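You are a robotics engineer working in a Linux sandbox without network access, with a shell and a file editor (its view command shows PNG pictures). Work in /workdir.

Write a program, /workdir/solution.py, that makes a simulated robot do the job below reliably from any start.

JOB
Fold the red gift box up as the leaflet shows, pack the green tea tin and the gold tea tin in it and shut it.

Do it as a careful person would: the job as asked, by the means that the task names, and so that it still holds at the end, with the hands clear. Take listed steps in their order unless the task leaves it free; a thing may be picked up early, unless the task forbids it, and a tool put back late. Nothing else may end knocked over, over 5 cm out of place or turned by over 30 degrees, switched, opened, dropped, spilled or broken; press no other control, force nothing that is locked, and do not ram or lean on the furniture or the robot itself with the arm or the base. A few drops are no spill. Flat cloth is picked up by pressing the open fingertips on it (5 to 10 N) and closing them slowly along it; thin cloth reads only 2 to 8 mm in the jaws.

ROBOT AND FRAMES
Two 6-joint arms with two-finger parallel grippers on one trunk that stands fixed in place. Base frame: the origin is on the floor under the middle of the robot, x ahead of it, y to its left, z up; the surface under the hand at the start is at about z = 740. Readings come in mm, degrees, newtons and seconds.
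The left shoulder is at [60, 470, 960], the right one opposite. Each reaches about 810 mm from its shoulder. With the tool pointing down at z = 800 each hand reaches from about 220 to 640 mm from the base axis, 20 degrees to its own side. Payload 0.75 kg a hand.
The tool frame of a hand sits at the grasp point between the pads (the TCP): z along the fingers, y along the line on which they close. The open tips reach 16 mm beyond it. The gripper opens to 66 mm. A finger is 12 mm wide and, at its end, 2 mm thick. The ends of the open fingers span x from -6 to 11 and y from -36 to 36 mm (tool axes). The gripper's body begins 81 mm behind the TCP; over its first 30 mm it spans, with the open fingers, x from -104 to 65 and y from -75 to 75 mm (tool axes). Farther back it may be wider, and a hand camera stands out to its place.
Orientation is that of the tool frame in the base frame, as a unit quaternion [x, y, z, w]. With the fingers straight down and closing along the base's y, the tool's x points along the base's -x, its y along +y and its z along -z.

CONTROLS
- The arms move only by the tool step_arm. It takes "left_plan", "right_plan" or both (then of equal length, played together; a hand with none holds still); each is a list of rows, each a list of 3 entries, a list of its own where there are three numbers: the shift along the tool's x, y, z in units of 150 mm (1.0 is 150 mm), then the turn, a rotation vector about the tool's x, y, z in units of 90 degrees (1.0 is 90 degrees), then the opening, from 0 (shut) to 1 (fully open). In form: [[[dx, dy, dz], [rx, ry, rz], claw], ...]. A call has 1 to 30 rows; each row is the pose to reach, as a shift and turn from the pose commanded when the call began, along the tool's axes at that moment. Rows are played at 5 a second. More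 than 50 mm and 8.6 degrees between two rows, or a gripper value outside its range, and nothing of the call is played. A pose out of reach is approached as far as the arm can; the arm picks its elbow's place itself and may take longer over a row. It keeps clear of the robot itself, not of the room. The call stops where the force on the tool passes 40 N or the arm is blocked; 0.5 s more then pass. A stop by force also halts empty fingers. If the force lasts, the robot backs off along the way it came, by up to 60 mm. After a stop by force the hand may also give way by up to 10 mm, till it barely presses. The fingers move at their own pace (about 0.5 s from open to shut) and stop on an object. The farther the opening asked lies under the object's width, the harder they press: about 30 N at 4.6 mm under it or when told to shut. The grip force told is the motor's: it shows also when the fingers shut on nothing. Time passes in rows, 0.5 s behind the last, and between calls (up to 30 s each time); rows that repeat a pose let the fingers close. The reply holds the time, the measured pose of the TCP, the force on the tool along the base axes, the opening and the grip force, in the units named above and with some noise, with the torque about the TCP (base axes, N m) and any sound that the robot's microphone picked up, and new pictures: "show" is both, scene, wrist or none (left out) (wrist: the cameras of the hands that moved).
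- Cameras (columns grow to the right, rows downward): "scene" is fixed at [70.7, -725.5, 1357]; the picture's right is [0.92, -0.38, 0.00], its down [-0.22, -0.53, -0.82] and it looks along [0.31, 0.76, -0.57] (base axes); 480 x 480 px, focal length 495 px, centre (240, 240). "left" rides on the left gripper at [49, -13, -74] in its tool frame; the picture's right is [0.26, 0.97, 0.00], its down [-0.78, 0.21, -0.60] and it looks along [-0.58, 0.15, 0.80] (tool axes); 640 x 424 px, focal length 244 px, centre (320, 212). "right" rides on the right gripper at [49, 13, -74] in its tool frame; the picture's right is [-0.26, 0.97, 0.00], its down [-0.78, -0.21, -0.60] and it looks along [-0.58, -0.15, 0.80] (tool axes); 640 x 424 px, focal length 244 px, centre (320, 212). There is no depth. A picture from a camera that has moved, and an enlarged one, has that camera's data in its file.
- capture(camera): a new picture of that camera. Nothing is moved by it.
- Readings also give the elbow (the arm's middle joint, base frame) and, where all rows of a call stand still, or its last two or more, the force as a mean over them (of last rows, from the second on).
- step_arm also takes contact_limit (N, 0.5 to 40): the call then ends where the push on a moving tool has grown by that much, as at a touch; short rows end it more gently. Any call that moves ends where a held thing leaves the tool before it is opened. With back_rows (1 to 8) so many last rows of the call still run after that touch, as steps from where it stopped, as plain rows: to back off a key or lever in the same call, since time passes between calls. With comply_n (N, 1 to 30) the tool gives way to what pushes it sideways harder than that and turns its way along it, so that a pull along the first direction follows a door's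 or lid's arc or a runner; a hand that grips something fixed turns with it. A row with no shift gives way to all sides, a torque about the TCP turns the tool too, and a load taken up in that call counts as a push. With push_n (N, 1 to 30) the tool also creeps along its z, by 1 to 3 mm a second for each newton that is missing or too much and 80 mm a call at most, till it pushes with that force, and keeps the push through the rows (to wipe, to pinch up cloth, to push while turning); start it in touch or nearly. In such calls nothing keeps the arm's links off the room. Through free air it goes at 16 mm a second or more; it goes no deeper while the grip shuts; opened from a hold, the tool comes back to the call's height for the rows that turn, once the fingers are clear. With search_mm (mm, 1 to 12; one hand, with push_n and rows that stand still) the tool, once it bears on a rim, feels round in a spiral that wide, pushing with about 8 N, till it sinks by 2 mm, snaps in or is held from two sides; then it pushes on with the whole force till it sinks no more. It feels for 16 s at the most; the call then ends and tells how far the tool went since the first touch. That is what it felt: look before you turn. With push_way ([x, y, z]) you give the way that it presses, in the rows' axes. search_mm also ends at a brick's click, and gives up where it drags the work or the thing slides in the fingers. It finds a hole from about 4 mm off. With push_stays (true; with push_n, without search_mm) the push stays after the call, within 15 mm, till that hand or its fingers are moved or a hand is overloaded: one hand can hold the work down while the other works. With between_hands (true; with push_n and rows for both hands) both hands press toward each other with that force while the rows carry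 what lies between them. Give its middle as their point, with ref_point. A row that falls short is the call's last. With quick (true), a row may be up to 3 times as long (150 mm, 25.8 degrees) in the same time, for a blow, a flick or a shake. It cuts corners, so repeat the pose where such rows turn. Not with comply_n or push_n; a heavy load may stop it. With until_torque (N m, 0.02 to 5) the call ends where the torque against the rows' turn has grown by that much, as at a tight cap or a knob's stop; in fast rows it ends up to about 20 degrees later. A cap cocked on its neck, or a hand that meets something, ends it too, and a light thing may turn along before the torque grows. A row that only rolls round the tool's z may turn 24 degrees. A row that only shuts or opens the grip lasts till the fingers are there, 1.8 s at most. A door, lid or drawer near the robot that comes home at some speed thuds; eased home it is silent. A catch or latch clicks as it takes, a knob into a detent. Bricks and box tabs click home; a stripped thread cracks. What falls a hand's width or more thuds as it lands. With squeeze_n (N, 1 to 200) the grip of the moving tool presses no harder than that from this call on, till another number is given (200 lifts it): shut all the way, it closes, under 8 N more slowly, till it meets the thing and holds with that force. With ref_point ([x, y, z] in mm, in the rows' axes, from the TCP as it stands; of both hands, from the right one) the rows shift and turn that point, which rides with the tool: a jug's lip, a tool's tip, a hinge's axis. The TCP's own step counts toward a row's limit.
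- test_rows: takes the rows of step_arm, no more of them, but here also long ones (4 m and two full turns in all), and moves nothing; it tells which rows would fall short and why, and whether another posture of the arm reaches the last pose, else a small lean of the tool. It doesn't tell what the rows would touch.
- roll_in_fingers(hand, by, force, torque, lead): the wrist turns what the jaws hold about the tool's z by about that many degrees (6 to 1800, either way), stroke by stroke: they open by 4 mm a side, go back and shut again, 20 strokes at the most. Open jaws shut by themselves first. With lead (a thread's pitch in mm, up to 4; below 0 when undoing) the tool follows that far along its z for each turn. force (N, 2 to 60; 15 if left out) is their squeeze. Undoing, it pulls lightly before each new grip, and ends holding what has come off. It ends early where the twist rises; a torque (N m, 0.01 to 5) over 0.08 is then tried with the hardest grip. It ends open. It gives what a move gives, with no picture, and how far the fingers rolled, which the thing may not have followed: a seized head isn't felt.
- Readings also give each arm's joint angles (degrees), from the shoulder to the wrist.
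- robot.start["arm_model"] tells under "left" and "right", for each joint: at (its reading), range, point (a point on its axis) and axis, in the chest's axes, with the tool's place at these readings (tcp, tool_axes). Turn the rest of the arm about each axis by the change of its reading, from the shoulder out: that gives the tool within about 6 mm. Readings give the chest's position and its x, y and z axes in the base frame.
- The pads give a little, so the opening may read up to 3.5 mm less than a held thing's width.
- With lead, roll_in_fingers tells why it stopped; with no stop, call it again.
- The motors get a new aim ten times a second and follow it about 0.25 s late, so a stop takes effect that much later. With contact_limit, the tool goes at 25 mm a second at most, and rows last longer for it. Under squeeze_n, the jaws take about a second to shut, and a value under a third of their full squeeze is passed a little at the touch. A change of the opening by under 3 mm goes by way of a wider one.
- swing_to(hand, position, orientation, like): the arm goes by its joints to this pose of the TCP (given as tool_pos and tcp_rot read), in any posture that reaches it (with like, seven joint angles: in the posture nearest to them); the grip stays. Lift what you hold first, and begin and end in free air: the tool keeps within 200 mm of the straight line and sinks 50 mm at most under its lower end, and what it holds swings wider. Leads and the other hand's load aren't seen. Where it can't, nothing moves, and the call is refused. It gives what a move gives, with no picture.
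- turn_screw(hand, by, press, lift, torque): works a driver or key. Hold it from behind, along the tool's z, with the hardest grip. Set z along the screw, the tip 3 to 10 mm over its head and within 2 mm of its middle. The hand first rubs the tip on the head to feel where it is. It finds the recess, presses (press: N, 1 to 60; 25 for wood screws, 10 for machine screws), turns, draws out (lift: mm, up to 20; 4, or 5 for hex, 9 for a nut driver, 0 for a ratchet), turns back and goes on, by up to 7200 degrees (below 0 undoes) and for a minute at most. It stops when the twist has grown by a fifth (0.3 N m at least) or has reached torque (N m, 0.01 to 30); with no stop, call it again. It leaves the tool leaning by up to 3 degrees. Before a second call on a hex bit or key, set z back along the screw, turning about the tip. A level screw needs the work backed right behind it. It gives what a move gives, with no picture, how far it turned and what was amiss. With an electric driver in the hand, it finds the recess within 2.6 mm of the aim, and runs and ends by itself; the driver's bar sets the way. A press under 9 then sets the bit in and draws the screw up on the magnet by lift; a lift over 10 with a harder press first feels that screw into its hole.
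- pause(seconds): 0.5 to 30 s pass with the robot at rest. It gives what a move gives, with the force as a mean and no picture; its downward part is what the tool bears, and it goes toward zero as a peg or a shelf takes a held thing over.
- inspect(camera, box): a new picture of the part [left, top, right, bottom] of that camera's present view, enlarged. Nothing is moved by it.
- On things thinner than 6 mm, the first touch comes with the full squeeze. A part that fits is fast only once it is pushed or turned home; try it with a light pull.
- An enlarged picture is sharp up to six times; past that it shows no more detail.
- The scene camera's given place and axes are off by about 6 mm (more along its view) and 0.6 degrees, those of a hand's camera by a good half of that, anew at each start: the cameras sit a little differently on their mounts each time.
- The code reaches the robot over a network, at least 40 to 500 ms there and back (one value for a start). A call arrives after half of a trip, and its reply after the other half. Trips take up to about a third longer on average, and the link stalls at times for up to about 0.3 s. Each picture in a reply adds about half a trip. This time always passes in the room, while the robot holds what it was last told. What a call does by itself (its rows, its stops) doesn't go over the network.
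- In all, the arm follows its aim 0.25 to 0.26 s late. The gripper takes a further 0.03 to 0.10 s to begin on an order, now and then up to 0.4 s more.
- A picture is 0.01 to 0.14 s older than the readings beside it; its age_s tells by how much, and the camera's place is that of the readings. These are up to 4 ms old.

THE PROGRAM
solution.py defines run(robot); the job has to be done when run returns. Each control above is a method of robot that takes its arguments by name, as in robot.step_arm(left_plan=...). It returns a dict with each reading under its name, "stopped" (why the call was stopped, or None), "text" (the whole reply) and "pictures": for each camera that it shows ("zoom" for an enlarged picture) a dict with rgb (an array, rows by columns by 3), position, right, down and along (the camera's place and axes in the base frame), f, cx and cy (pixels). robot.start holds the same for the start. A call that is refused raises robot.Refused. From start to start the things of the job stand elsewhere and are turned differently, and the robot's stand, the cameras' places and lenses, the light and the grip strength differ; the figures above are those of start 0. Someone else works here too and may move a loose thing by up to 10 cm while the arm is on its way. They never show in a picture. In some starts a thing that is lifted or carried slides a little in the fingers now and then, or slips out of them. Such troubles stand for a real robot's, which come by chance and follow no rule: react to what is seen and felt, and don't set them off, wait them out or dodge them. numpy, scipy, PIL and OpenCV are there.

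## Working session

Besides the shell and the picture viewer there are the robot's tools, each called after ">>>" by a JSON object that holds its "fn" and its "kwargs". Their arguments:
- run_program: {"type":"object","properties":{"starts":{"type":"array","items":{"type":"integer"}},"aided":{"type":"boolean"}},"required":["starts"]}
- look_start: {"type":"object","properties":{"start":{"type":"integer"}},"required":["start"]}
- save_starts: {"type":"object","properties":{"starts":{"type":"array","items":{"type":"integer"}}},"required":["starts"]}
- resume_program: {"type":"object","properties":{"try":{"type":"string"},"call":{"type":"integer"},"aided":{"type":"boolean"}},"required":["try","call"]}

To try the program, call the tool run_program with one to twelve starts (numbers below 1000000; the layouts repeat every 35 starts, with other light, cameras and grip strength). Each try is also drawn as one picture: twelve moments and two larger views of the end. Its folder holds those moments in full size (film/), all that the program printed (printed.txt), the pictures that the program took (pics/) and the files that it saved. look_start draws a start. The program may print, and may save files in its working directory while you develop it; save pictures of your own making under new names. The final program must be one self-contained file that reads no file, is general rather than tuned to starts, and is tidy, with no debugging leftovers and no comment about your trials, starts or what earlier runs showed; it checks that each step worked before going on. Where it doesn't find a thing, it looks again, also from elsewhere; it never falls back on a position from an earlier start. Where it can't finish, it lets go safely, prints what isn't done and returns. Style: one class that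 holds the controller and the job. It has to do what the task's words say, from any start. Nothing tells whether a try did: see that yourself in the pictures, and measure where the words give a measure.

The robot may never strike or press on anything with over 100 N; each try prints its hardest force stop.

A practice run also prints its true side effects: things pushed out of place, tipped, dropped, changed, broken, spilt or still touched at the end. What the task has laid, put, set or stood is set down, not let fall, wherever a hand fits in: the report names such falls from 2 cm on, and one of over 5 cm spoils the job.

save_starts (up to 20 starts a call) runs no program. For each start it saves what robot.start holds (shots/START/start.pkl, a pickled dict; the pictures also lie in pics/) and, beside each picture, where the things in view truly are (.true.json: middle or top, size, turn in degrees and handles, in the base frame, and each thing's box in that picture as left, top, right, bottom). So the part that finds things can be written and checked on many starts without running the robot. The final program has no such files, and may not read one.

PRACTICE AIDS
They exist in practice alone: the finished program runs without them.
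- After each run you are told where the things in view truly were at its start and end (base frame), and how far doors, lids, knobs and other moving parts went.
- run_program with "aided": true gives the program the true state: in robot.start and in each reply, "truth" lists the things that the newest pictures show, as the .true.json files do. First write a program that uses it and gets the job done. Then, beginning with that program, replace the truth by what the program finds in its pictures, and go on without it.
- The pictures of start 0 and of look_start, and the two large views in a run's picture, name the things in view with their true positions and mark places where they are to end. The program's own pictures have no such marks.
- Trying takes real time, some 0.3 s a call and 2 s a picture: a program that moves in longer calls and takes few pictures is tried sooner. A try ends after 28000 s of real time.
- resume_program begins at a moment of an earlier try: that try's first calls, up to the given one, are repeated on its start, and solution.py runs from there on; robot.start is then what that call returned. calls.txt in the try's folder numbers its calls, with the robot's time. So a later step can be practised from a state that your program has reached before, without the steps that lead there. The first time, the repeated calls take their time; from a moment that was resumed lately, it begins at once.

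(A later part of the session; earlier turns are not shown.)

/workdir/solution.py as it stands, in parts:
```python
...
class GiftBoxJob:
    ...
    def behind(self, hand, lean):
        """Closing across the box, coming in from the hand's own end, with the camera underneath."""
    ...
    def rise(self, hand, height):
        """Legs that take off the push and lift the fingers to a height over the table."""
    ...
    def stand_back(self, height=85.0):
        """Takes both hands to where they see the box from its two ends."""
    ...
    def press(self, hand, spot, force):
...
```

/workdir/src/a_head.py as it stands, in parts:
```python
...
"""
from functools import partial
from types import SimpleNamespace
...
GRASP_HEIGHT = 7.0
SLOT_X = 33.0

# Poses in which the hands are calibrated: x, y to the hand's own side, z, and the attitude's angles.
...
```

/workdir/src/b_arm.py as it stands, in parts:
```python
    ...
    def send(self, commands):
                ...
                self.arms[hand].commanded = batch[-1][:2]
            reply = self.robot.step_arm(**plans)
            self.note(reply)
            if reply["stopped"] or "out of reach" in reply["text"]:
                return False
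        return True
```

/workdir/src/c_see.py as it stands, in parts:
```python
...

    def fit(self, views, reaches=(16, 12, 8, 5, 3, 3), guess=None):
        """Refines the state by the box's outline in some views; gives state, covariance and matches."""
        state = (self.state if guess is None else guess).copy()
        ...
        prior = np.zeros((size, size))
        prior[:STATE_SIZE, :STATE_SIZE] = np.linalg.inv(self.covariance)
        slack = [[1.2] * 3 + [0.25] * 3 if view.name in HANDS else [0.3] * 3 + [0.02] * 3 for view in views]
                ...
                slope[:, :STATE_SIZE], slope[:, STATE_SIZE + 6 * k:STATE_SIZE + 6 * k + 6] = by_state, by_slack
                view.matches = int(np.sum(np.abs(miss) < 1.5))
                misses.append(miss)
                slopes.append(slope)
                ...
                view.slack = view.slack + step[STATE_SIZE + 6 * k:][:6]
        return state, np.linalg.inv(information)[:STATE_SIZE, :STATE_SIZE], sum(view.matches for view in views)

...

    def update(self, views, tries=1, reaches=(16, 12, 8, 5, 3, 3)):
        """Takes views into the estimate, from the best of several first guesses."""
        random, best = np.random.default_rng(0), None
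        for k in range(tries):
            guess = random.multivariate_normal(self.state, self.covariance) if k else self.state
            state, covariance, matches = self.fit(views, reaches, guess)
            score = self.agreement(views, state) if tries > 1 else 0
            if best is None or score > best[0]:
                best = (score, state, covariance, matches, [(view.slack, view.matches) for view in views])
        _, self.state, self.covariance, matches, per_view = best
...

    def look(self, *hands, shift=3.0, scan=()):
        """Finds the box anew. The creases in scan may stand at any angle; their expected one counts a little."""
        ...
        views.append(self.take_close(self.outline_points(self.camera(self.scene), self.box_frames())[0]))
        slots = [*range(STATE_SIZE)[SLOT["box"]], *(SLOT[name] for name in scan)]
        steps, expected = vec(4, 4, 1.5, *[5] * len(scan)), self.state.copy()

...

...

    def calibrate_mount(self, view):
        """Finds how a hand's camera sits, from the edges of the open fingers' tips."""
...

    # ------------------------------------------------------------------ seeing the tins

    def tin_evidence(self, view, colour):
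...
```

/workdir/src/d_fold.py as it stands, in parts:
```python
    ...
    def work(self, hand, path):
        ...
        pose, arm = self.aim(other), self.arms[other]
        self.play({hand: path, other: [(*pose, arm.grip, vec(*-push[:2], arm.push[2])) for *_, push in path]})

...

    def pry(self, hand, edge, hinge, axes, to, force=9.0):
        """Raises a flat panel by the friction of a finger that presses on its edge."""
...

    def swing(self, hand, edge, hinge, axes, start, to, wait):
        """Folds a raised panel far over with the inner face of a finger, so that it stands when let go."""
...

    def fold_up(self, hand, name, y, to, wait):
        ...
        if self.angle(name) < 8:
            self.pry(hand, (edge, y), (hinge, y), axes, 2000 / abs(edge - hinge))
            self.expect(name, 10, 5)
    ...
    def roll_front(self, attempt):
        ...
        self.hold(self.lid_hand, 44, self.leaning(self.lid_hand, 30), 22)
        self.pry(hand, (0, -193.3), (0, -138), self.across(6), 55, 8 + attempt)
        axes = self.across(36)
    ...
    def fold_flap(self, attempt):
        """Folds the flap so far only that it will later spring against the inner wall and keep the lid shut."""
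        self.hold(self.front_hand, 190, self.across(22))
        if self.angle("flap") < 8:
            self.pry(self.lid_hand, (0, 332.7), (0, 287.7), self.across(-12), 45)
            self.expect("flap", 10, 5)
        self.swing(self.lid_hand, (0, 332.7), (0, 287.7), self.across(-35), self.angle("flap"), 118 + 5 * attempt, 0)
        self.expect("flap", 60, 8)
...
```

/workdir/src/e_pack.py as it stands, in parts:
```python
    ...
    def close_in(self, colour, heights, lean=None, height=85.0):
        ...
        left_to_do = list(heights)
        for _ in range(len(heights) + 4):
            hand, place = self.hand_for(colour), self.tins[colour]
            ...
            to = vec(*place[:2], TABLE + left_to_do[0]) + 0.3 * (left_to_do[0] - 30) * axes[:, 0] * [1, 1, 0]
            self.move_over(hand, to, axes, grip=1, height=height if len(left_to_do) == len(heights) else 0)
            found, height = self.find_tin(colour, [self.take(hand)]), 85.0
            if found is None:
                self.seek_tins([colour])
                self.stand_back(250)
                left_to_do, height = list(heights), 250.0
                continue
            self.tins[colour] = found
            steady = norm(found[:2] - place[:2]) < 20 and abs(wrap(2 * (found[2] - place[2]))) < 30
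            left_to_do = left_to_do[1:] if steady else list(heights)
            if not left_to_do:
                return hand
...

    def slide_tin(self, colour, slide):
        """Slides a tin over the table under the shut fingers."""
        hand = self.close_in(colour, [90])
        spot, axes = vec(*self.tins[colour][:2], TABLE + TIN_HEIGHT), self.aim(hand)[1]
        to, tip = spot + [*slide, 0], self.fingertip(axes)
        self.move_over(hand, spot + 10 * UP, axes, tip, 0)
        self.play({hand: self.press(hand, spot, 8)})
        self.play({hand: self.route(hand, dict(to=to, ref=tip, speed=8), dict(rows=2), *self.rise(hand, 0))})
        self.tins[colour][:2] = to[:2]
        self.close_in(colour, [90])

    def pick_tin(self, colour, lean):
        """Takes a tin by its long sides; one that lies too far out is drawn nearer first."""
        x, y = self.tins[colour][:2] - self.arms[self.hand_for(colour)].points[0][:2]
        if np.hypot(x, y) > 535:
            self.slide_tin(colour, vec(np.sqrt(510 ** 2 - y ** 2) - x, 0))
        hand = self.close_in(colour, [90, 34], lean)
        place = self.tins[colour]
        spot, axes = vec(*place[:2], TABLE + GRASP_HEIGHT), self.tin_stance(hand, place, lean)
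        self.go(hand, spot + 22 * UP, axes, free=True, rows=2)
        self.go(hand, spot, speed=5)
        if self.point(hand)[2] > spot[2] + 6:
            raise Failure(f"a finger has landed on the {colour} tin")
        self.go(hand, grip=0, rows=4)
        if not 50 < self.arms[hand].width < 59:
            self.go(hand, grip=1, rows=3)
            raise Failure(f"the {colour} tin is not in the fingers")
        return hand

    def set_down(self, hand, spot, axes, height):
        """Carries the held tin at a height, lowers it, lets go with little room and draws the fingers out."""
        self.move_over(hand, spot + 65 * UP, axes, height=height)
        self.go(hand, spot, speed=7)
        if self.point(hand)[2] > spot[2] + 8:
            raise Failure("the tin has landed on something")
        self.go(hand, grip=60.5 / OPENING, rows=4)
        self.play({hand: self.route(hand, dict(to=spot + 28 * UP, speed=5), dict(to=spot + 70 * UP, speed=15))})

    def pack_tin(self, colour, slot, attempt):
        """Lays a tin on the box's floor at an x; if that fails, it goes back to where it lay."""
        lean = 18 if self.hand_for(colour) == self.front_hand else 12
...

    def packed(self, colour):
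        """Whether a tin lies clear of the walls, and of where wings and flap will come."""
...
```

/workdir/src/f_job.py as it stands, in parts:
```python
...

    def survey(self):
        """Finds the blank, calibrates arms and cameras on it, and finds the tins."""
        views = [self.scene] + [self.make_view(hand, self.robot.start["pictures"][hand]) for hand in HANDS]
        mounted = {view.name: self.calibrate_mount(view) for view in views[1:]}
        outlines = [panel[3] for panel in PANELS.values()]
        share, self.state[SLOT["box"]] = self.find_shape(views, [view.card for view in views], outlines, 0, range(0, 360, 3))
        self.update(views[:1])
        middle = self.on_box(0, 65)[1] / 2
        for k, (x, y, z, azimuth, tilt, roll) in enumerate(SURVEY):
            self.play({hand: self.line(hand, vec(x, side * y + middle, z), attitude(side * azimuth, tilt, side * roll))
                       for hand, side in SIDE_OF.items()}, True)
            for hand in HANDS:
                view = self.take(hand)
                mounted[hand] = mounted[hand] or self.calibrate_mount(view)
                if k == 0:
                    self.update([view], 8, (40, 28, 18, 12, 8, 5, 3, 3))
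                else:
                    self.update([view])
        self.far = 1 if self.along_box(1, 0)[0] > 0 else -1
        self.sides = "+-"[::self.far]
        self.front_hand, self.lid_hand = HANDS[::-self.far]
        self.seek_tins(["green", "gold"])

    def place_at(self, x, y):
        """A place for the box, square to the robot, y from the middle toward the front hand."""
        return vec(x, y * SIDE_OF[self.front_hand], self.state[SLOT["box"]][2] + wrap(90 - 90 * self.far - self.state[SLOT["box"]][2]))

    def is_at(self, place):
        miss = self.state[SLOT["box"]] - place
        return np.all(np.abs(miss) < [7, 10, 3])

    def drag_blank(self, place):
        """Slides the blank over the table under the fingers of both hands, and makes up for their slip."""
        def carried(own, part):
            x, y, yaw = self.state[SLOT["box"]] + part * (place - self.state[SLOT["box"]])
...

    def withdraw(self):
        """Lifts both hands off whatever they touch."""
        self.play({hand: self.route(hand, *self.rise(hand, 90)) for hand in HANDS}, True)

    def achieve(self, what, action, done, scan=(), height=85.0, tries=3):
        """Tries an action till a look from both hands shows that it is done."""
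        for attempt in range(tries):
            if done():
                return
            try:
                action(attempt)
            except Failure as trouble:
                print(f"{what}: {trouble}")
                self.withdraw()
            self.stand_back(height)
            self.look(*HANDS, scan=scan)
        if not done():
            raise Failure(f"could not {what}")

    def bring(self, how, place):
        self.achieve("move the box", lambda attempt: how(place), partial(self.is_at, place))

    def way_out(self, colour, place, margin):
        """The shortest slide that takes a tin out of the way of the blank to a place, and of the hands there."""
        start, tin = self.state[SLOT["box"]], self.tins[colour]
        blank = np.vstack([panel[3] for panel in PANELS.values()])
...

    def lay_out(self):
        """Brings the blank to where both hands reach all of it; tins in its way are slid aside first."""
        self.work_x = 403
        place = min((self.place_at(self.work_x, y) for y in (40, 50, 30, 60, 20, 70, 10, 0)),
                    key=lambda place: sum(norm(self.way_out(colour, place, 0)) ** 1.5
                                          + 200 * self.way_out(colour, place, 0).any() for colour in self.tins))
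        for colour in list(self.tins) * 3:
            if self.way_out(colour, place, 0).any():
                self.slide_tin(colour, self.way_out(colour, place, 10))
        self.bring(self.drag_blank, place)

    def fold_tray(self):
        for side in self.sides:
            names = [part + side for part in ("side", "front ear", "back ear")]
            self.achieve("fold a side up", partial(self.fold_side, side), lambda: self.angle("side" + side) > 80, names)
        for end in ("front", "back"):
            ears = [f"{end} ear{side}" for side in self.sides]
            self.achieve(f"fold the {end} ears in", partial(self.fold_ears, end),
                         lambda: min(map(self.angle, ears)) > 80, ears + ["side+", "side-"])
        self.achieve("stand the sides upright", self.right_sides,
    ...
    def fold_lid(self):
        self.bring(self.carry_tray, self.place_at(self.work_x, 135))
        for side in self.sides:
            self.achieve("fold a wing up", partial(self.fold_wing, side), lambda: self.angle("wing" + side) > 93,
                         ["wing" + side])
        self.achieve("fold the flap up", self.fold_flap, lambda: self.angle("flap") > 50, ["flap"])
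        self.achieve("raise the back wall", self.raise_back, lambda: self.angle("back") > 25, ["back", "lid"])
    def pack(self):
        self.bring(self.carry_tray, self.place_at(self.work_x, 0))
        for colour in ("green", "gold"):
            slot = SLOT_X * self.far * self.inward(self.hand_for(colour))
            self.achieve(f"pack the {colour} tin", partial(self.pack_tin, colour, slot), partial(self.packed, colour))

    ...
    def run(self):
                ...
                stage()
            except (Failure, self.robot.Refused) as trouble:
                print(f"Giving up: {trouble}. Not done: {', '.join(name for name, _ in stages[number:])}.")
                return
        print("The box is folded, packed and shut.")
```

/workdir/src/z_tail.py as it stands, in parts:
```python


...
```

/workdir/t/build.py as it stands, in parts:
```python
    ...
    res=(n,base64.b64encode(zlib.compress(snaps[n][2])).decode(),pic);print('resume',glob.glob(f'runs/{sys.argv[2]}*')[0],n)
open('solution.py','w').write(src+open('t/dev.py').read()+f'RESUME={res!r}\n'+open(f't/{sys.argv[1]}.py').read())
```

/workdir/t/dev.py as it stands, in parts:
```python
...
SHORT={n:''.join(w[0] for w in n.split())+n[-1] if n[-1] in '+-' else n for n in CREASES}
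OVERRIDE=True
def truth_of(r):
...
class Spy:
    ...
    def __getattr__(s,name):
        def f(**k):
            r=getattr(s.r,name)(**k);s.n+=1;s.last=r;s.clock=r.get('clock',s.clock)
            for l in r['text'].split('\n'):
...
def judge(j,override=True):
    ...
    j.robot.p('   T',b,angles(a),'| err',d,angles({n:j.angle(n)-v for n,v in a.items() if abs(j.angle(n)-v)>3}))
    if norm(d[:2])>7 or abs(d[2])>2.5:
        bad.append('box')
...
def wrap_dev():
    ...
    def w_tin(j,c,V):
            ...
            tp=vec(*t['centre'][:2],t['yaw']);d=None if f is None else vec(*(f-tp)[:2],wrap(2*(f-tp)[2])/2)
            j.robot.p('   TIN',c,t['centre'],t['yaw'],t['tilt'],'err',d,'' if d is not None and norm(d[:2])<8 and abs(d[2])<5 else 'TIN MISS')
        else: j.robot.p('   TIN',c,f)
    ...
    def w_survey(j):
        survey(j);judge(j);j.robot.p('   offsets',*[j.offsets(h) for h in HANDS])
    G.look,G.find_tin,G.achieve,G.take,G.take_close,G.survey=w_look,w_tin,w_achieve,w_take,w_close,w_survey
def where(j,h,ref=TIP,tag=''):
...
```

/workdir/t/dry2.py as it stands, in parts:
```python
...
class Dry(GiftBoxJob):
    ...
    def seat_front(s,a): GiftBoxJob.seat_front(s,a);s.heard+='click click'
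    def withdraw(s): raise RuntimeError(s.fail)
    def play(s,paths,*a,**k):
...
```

View /workdir/t/m.png

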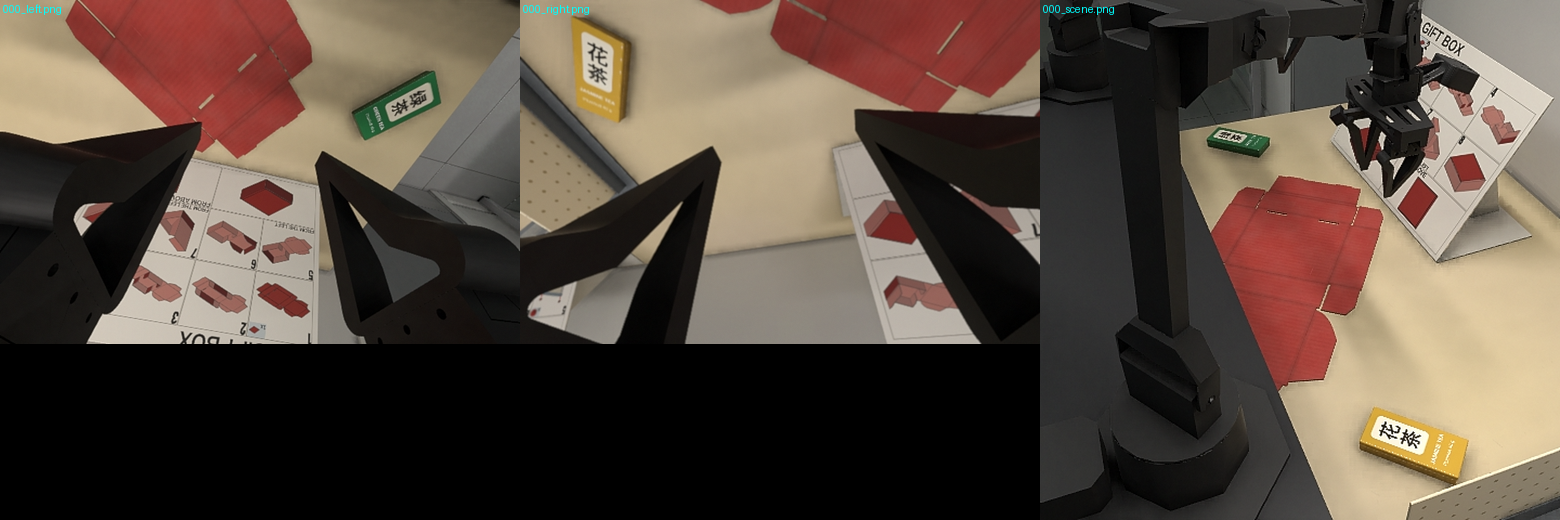

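```bash
cd /workdir && cp -r src old/src_058 && python3 - <<'EOF'
import re
def sub(f,a,b,n=1):
    s=open(f).read();assert s.count(a)>=1,(f,a);s=s.replace(a,b) if n==0 else s.replace(a,b,n);open(f,'w').write(s)
# ---- pry
s=open('src/d_fold.py').read()
a=s.index('    def pry(');b=s.index('    def swing(')
s=s[:a]+'''    def pry(self, hand, edge, hinge, axes, to, force=11.0):
        """Raises a flat panel by the friction of a finger that presses on its edge, harder if the edge slips off."""
        out = self.along_box(*unit(np.subtract(edge, hinge)))
        tip, radius = self.fingertip(axes, out), norm(np.subtract(edge, hinge))
        for more, height in ((0, 85), (2, 45), (4, 45)):
            self.move_over(hand, self.on_box(*edge, 25) + 6 * out, axes, tip, 1, height)
            self.look(hand, shift=1.5)
            spot, pivot, push = self.on_box(*edge), self.on_box(*hinge), force + more
            legs = [dict(to=spot + 4 * out + 8 * UP, speed=12), dict(to=spot + 4 * out, speed=4, push=-3 * UP),
                    dict(to=spot, push=-push * out - 3 * UP, rows=5), dict(push=-push * out, rows=2)]
            for angle in np.radians(np.linspace(4, to, 9)):
                radial = out * np.cos(angle) + UP * np.sin(angle)
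                legs.append(dict(to=pivot + radius * radial, speed=4, push=2 * UP - push * radial))
            self.work(hand, self.trace(hand, tip, legs))
            reached = self.point(hand, tip) - pivot
            self.work(hand, self.line(hand, spot + 9 * out + radius * np.sin(angle) * UP, ref=tip, speed=10, push=0 * UP))
            if np.hypot(reached @ out, reached[2]) > radius - 4.5:
                return
        raise Failure("the card's edge slips off the finger")

'''+s[b:]
open('src/d_fold.py','w').write(s)
sub('src/d_fold.py',"[(*pose, arm.grip, vec(*-push[:2], arm.push[2])) for *_, push in path]","[(*pose, arm.grip, vec(*np.clip(-push[:2], -9, 9), arm.push[2])) for *_, push in path]")
sub('src/d_fold.py',"axes, 2000 / abs(edge - hinge))","axes, 2150 / abs(edge - hinge))")
sub('src/d_fold.py',"self.across(6), 55, 8 + attempt)","self.across(6), 55, 9)")
sub('src/d_fold.py',"self.across(-12), 45)","self.across(-5), 48)")
sub('src/d_fold.py',"self.hold(self.front_hand, 190, self.across(22))","self.hold(self.front_hand, 186, self.across(22))")
sub('src/d_fold.py',"118 + 5 * attempt, 0)","120 + 8 * attempt, 0)")
# ---- look
s=open('src/c_see.py').read()
a=s.index('        slots = [*range(STATE_SIZE)');b=s.index('    def calibrate_mount(')
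s=s[:a]+'''        slots = np.r_[SLOT["box"], [SLOT[name] for name in scan]].astype(int)
        steps, expected, reaches = vec(4, 4, 1.5, *[5] * len(scan)), self.state.copy(), (12, 8, 5, 3, 3)

        def score(state):
            return self.agreement(views, state) - 25 * np.abs((state - expected)[slots] / steps).sum()

        def placed(values):
            state = expected.copy()
            state[slots] = values
            return state

        found = climb(lambda values: score(placed(values)), expected[slots], steps, (16, 8, 4, 2, 1))
        moved = np.abs(found - expected[slots]) > 1.5 * steps
        best = self.fit(views, reaches)
        if moved.any():
            to_beat = score(best[0])
            self.state[slots[moved]] = found[moved]
            self.covariance[slots[moved], slots[moved]] += (2 * steps[moved]) ** 2
            other = self.fit(views, reaches)
            best = other if score(other[0]) > to_beat else best
        self.state, self.covariance = best
        return views

'''+s[b:]
a=s.index('    def update(');b=s.index('    def look(')
s=s[:a]+'''    def update(self, views, tries=1, reaches=(16, 12, 8, 5, 3, 3)):
        """Takes views into the estimate, from the best of several first guesses."""
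        random, results = np.random.default_rng(0), []
        for guess in [self.state, *random.multivariate_normal(self.state, self.covariance, tries - 1)]:
            state, covariance = self.fit(views, reaches, guess)
            results.append((self.agreement(views, state), state, covariance))
        _, self.state, self.covariance = max(results, key=lambda result: result[0])

'''+s[b:]
open('src/c_see.py','w').write(s)
sub('src/c_see.py',"                view.matches = int(np.sum(np.abs(miss) < 1.5))\n","")
sub('src/c_see.py',"[:STATE_SIZE, :STATE_SIZE], sum(view.matches for view in views)","[:STATE_SIZE, :STATE_SIZE]")
sub('src/c_see.py','def fit(self, views, reaches=(16, 12, 8, 5, 3, 3), guess=None):\n        """Refines the state by the box\'s outline in some views; gives state, covariance and matches."""','def fit(self, views, reaches, guess=None):\n        """Refines the state by the box\'s outline in some views; gives the new state and its covariance."""')
EOF
cat > t/lo.py <<'EOF'
# lo.py RUN.. : replays the logged looks with the present code and lists the misses
exec(open('t/lib.py').read())
for run in sys.argv[1:]:
    j,V,R=load(run);n=0
    for r in R:
        if r[1]!='look': continue
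        views=[unpack_view(j,V[k]) for k in r[5]];q=list(views)
        j.take=lambda h:q.pop(0);j.take_close=lambda P:q.pop(0)
        j.state,j.covariance=r[2][0].copy(),r[2][1].copy();j.look(*r[3],**r[4]);n+=1
        b,a,T=truth_of({'truth':r[6]})
        e={SHORT[k]:(round(j.angle(k)-v),round(r[7][SLOT[k]]-v)) for k,v in a.items() if max(abs(j.angle(k)-v),abs(r[7][SLOT[k]]-v))>5}
        d=j.state[SLOT['box']]-r[7][SLOT['box']]
        if e or abs(d).max()>1.5: print(run,r[0],d,e)
    print(run,n,'looks')
EOF
(python3 t/lo.py 055_start0 055_start4 055_start7 > t/o1.txt 2>&1 &) ; python3 t/lo.py 055_start13 055_start16 053_start4; sleep 5; cat t/o1.txt
```

```text
055_start13 98 [ 0.  0. -0.] {'fe+': (-5, -5)}
055_start13 280 [-0. -0.  0.] {'lid': (7, 7)}
055_start13 30 looks
055_start16 23 looks
053_start4 114 [ 0.  0. -0.] {'top': (-6, -6), 'inner': (6, 6)}
053_start4 122 [ 0.  0. -0.] {'top': (-5, -5), 'inner': (5, 5)}
053_start4 127 [0. 0. 0.] {'inner': (5, 5), 'top': (-5, -5)}
053_start4 137 [-0.  0.  0.] {'top': (-5, -5), 'inner': (5, 5)}
053_start4 142 [0. 0. 0.] {'inner': (5, 5), 'top': (-5, -5)}
053_start4 152 [ 0.  0. -0.] {'top': (-5, -5), 'inner': (5, 5), 'w+': (0, 12)}
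053_start4 157 [0. 0. 0.] {'inner': (5, 5), 'top': (-5, -5)}
053_start4 165 [-0. -0.  0.] {'top': (-5, -5), 'inner': (5, 5)}
053_start4 173 [0. 0. 0.] {'inner': (5, 5), 'top': (-5, -5)}
053_start4 184 [-0. -0.  0.] {'top': (-5, -5), 'inner': (5, 5)}
053_start4 23 looks
```

```bash
cd /workdir && sleep 20; cat t/o1.txt; cat > t/ft.py <<'EOF'
exec(open('t/lib.py').read())
ims=[]
def free_map(j,views):
    xs,ys=np.meshgrid(np.arange(440,640,2.0),np.arange(-240,241,4.0));free=np.zeros(xs.shape,bool)
    for view in views:
        red,green,blue=np.log(view.rgb+8).transpose(2,0,1);warm=red-blue
        lit=view.bright>80;table=lit&(view.red<0.2)&(warm>0.15)&(warm<0.7)&(red>green)
        ref=np.median(warm[table])
        img=((lit&(warm>ref-0.13)&(view.red<0.2))|(view.red>0.3)).astype(np.float32)
        px,d=project(j.camera(view),np.stack([xs,ys,0*xs+TABLE],-1))
        f=(sample(img,px)>0.9)&(d>0);free|=f
    return xs,free
for run in sys.argv[1:]:
    j,V,R=load(run);snap=[r for r in R if r[1]=='snap'][0];j.__dict__.update(pickle.loads(snap[2]))
    views=[j.scene]+[unpack_view(j,V[k]) for k in sorted(V)[:8]]
    xs,free=free_map(j,views);share=free.mean(0);print(run,xs[0][np.argmax(np.r_[share,0]<0.85)-1],(share[::5]*10).astype(int))
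    ims.append(np.repeat((free*255).astype('u1')[...,None],3,2))
mont(ims,6,w=200)
EOF
python3 t/ft.py 055_start{0,1,4,7,13,16}
```

```text
055_start0 192 [0.4 0.2 0.1] {'w+': (1, 57)}
055_start0 27 looks
055_start4 256 [0. 0. 0.] {'be+': (5, 5)}
055_start4 267 [-0.1  0.  -0. ] {'lid': (-4, 7)}
055_start4 29 looks
055_start7 30 looks
055_start0 636.0 [10 10 10 10 10 10 10 10 10 10 10 10 10 10 10 10 10 10 10  9]
055_start1 594.0 [10 10  9 10 10 10 10 10 10 10 10 10 10 10 10  9  7  6  5  6]
055_start4 638.0 [10 10 10 10 10 10 10 10 10 10 10 10 10 10 10 10 10 10 10 10]
055_start7 586.0 [10 10 10 10 10 10 10 10 10 10 10 10 10 10  9  8  7  7  6  6]
055_start13 638.0 [10 10 10 10 10 10 10 10 10 10 10 10 10 10 10 10 10 10 10 10]
055_start16 638.0 [10 10 10 10 10 10 10 10 10 10 10 10 10 10 10 10 10 10 10 10]
```

View /workdir/t/m.png

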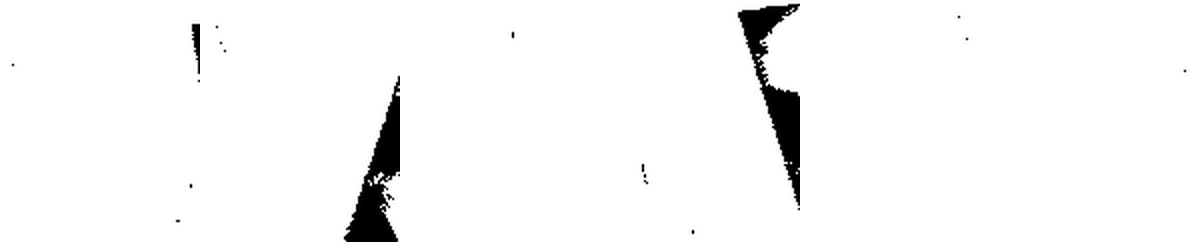

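```bash
cd /workdir && python3 - <<'EOF'
def sub(f,a,b,n=1):
    s=open(f).read();assert s.count(a)>=1,(f,a);s=s.replace(a,b) if n==0 else s.replace(a,b,n);open(f,'w').write(s)
def cut(f,a,b,new):
    s=open(f).read();i=s.index(a);k=s.index(b,i) if b else len(s);open(f,'w').write(s[:i]+new+s[k:])
sub('src/c_see.py','''    # ------------------------------------------------------------------ seeing the tins
''','''    def free_table(self, views):
        """How far ahead the table is clear, from where any view shows its colour or the blank."""
        xs, ys = np.meshgrid(np.arange(512, 580, 2.0), np.arange(-240, 241, 4.0))
        free = np.zeros(xs.shape, bool)
        for view in views:
            camera, warmth = self.camera(view), np.log((view.rgb[..., 0] + 8) / (view.rgb[..., 2] + 8))
            plain = (view.bright > 80) & (view.red < 0.2) & (warmth > 0.15)
            if plain.any():
                shown = np.maximum(plain & (warmth > np.median(warmth[plain]) - 0.13),
                                   self.silhouette(camera, self.box_frames(), warmth.shape, 1))
                pixels, depth = project(camera, np.stack([xs, ys, 0 * xs + TABLE], -1))
                free |= (sample(shown.astype(np.float32), pixels) > 0.5) & (depth > 0)
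        return xs[0, np.argmin(np.r_[free.mean(0)[:-1] > 0.85, False])]

    # ------------------------------------------------------------------ seeing the tins
''')
sub('src/a_head.py','SLOT_X = 33.0\n','SLOT_X = 34.0\nWORK_X = 403.0\n')
sub('src/b_arm.py','''            reply = self.robot.step_arm(**plans)
''','''            try:
                reply = self.robot.step_arm(**plans)
            except self.robot.Refused:
                return False
''')
cut('src/e_pack.py','            if found is None:\n                self.seek_tins([colour])\n                self.stand_back','            self.tins[colour] = found\n            steady','''            if found is None:
                if left_to_do[0] < 160:
                    left_to_do = [160, *heights]
                else:
                    self.seek_tins([colour])
                    self.stand_back(250)
                    left_to_do, height = list(heights), 250.0
                continue
''')
sub('src/e_pack.py','''            self.move_over(hand, to, axes, grip=1, height=height if len(left_to_do) == len(heights) else 0)
''','''            self.move_over(hand, to, axes, grip=1, height=height if len(left_to_do) >= len(heights) else 0)
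''')
sub('src/e_pack.py','range(len(heights) + 4)','range(len(heights) + 7)')
cut('src/e_pack.py','    def slide_tin(','    def packed(','''    def slide_tin(self, colour, slide):
        """Slides a tin over the table under the shut fingers."""
        hand = self.close_in(colour, [90])
        spot, axes = vec(*self.tins[colour][:2], TABLE + TIN_HEIGHT), self.aim(hand)[1]
        to, tip = spot + [*slide, 0], self.fingertip(axes)
        self.move_over(hand, spot + 10 * UP, axes, tip, 0)
        self.play({hand: self.press(hand, spot, 13)})
        self.play({hand: self.route(hand, dict(push=6 * unit(to - spot) - 13 * UP, rows=2),
                                    dict(to=to, ref=tip, speed=6), dict(rows=2), *self.rise(hand, 0))})
        self.tins[colour][:2] = to[:2]
        self.close_in(colour, [90])

    def pick_tin(self, colour, lean):
        """Takes a tin by its long sides; one that lies too far out is drawn nearer first."""
        for _ in range(3):
            x, y = self.tins[colour][:2] - self.arms[self.hand_for(colour)].points[0][:2]
            if np.hypot(x, y) > 535:
                self.slide_tin(colour, vec(np.sqrt(max(510 ** 2 - y ** 2, 250 ** 2)) - x, 0))
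        hand = self.close_in(colour, [90, 34], lean)
        place = self.tins[colour]
        spot, axes = vec(*place[:2], TABLE + GRASP_HEIGHT), self.tin_stance(hand, place, lean)
        self.go(hand, spot + 22 * UP, axes, free=True, rows=2)
        self.go(hand, spot, speed=5)
        if self.point(hand)[2] > spot[2] + 6:
            raise Failure(f"a finger has landed on the {colour} tin")
        self.go(hand, grip=0, rows=4)
        if not self.holds_tin(hand):
            raise Failure(f"the {colour} tin is not in the fingers")
        return hand

    def holds_tin(self, hand):
        return self.arms[hand].grip == 0 and 50 < self.arms[hand].width < 59

    def lower_tin(self, hand, spot, axes, height):
        """Carries the held tin at a height and lowers it to a spot; tells whether it has come down there."""
        self.move_over(hand, spot + 65 * UP, axes, height=height)
        self.go(hand, spot, speed=7)
        return self.point(hand)[2] < spot[2] + 14

    def pack_tin(self, colour, slot, attempt):
        """Lays a tin on the box's floor at an x; if that fails, it goes back to where it lay."""
        lean = 18 if self.hand_for(colour) == self.front_hand else 12
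        hand = self.pick_tin(colour, lean)
        (at, axes), height = self.aim(hand), 90 if hand == self.front_hand else 240
        spot = self.on_box(slot, 3, CARD + GRASP_HEIGHT)
        try:
            if not self.lower_tin(hand, spot, self.behind(hand, lean), height):
                raise Failure(f"the {colour} tin has landed on something")
        except Failure:
            if self.holds_tin(hand):
                self.lower_tin(hand, at + axes @ TIP, axes, height)
            raise
        self.go(hand, grip=60.5 / OPENING, rows=4)
        self.play({hand: self.route(hand, dict(to=spot + 28 * UP, speed=5), dict(to=spot + 70 * UP, speed=15))})
        self.tins[colour] = vec(*spot[:2], self.state[SLOT["box"]][2])
        self.stand_back(height)
        self.move_over(self.front_hand, self.on_box(0, -50, 220), self.behind(self.front_hand, 14))
        view = self.look(self.front_hand)[0]
        for colour in filter(self.packed, self.tins):
            found = self.find_tin(colour, [view])
            if found is None:
                self.seek_tins([colour])
            else:
                self.tins[colour] = found

''')
cut('src/f_job.py','    def survey(','    def drag_blank(','''    def survey(self):
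        """Finds the blank, calibrates arms and cameras on it, and finds the free table and the tins."""
        views = [self.scene] + [self.make_view(hand, self.robot.start["pictures"][hand]) for hand in HANDS]
        mounted = {view.name: self.calibrate_mount(view) for view in views[1:]}
        _, self.state[SLOT["box"]] = self.find_shape(views, [view.card for view in views],
                                                     [panel[3] for panel in PANELS.values()], 0, range(0, 360, 3))
        self.update(views[:1])
        middle = self.on_box(0, 65)[1] / 2
        for k, (x, y, z, azimuth, tilt, roll) in enumerate(SURVEY):
            self.play({hand: self.line(hand, vec(x, side * y + middle, z), attitude(side * azimuth, tilt, side * roll))
                       for hand, side in SIDE_OF.items()}, True)
            for hand in HANDS:
                views.append(self.take(hand))
                mounted[hand] = mounted[hand] or self.calibrate_mount(views[-1])
                if k == 0:
                    self.update(views[-1:], 8, (40, 28, 18, 12, 8, 5, 3, 3))
                else:
                    self.update(views[-1:])
        self.table_end = self.free_table(views)
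        self.far = 1 if self.along_box(1, 0)[0] > 0 else -1
        self.sides = "+-"[::self.far]
        self.front_hand, self.lid_hand = HANDS[::-self.far]
        self.seek_tins(["green", "gold"])

    def place_at(self, y=None, room=120):
        """A place for the box, square to the robot: y toward the front hand, and with room beyond its middle."""
        _, now, yaw = self.state[SLOT["box"]]
        return vec(min(WORK_X, self.table_end - room), now if y is None else y * SIDE_OF[self.front_hand],
                   yaw + wrap(90 - 90 * self.far - yaw))

    def is_at(self, place):
        return np.all(np.abs(self.state[SLOT["box"]] - place) < [6, 10, 3])

''')
cut('src/f_job.py','    def withdraw(','    def bring(','''    def withdraw(self):
        """Lets go of what the fingers hold and lifts both hands off whatever they touch."""
        paths = {}
        for hand, arm in self.arms.items():
            grip = min(1.0, (arm.width + 15) / OPENING) if arm.grip == 0 and arm.width > 1.5 else arm.grip
            paths[hand] = self.route(hand, dict(grip=grip, rows=4), *self.rise(hand, 90))
        self.play(paths, True)

    def achieve(self, what, action, done, scan=(), height=85.0, tries=4):
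        """Tries an action till a look from both hands shows that it is done."""
        for attempt in range(tries):
            if done():
                return
            try:
                action(min(attempt, 2))
                self.stand_back(height)
            except Failure as trouble:
                print(f"Could not {what} at this try: {trouble}.")
                self.withdraw()
                self.stand_back(height)
            self.look(*HANDS, scan=scan)
        if not done():
            raise Failure(f"could not {what}")

''')
cut('src/f_job.py','    def lay_out(','        for end in ("front", "back"):','''    def lay_out(self):
        """Brings the blank to where both hands reach all of it; tins in its way are slid aside first."""
        def bother(place):
            slides = [norm(self.way_out(colour, place, 0)) for colour in self.tins]
            return sum(slide ** 1.5 + 200 for slide in slides if slide)

        place = min((self.place_at(y, 155) for y in (40, 50, 30, 60, 20, 70, 10, 0)), key=bother)
        for colour in self.tins:
            self.achieve(f"clear the {colour} tin away",
                         lambda attempt: self.slide_tin(colour, self.way_out(colour, place, 12)),
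                         lambda: not self.way_out(colour, place, 0).any())
        self.bring(self.drag_blank, place)

    def fold_tray(self):
        for side, room in zip(self.sides, (155, 120)):
            self.bring(self.drag_blank, self.place_at(room=room))
            self.achieve("fold a side up", partial(self.fold_side, side), lambda: self.angle("side" + side) > 80,
                         [part + side for part in ("side", "front ear", "back ear")])
''')
sub('src/f_job.py','''        self.bring(self.carry_tray, self.place_at(self.work_x, 135))
        for side in self.sides:
''','''        for side, room, y in zip(self.sides, (142, 120), (135, None)):
            self.bring(self.carry_tray, self.place_at(y, room))
''')
sub('src/f_job.py','self.place_at(self.work_x, 0)','self.place_at(0)')
sub('src/f_job.py','self.angle("flap") > 50','self.angle("flap") > 48')
sub('src/f_job.py','''            except (Failure, self.robot.Refused) as trouble:
                print(f"Giving up: {trouble}. Not done: {', '.join(name for name, _ in stages[number:])}.")
''','''            except Failure as trouble:
                print(f"Giving up: {trouble}. Not done: {', '.join(name for name, _ in stages[number:])}.")
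                with suppress(Failure):
                    self.withdraw()
''')
sub('src/a_head.py','from functools import partial','from contextlib import suppress\nfrom functools import partial')
sub('t/dev.py','OVERRIDE=True','OVERRIDE=False')
sub('t/dev.py','norm(d[:2])>7 or','norm(d[:2])>10 or')
sub('t/dev.py',"norm(d[:2])<8 and","norm(d[:2])<11 and")
sub('t/dev.py',"*[j.offsets(h) for h in HANDS])","*[j.offsets(h) for h in HANDS],'table end',j.table_end)")
sub('t/dev.py',"            r=getattr(s.r,name)(**k);s.n+=1;","            try: r=getattr(s.r,name)(**k)\n            except s.Refused as e: s.p('  > REFUSED',str(e)[:200]);raise\n            s.n+=1;")
EOF
cat t/q.py; grep -n "work_x\|place_at" t/dry2.py t/q.py; python3 t/build.py all && python3 -c "import ast;ast.parse(open('solution.py').read())"
```

```text
exec(open('t/dry2.py').read())
for L in (map(int,sys.argv[1:]) if sys.argv[1:] else range(35)):
    j=dry_job(L,check=False);Dry.look=lambda s,*a,**k:[None]
    r=whole(j,j.lay_out);print(L,r[:70],end=' || ');j.state[30:33]=j.place_at(j.work_x,0);j.stand_back();j.rm=j.q5=(99,'');j.rows=[]
    r=whole(j,j.pack);print(r,flush=True)
t/q.py:4:    r=whole(j,j.lay_out);print(L,r[:70],end=' || ');j.state[30:33]=j.place_at(j.work_x,0);j.stand_back();j.rm=j.q5=(99,'');j.rows=[]
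```

```bash
cd /workdir && python3 - <<'EOF'
def sub(f,a,b,n=1):
    s=open(f).read();assert s.count(a)>=1,(f,a);s=s.replace(a,b) if n==0 else s.replace(a,b,n);open(f,'w').write(s)
sub('src/f_job.py','''            self.achieve(f"pack the {colour} tin", partial(self.pack_tin, colour, slot), partial(self.packed, colour))''','''            self.achieve(f"pack the {colour} tin", partial(self.pack_tin, colour, slot), partial(self.packed, colour),
                         height=240)''')
EOF
cat > t/s.sh <<'EOF'
# s.sh RUN : short summary of all starts of a run
for d in runs/$1*; do echo "== $d $(grep -o 'table end.*' $d/out.txt) slips $(grep -c PRY $d/out.txt)"; grep -E "MISS|PRINT|>|#[1-9]|Trace|Error|SNAP end" $d/out.txt | grep -v "heard: click, click" | grep -v "None TIN MISS" | cut -c1-190 | head -${2:-12}; grep " T " $d/out.txt | tail -1 | cut -c1-200; done; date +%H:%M
EOF
python3 - <<'EOF'
s=open('/workdir/t/dev.py').read()
s=s.replace("    G.look,G.find_tin,G.achieve,G.take,G.take_close,G.survey=w_look","""    pry=G.pry
    def w_pry(j,hand,edge,*a):
        n=j.robot.n;pry(j,hand,edge,*a)
        if j.robot.n-n>8: j.robot.p('PRY repeated',edge,j.robot.n-n)
    G.pry=w_pry
    G.look,G.find_tin,G.achieve,G.take,G.take_close,G.survey=w_look""")
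open('/workdir/t/dev.py','w').write(s)
EOF
python3 t/build.py all
```

```text
(no output)
```

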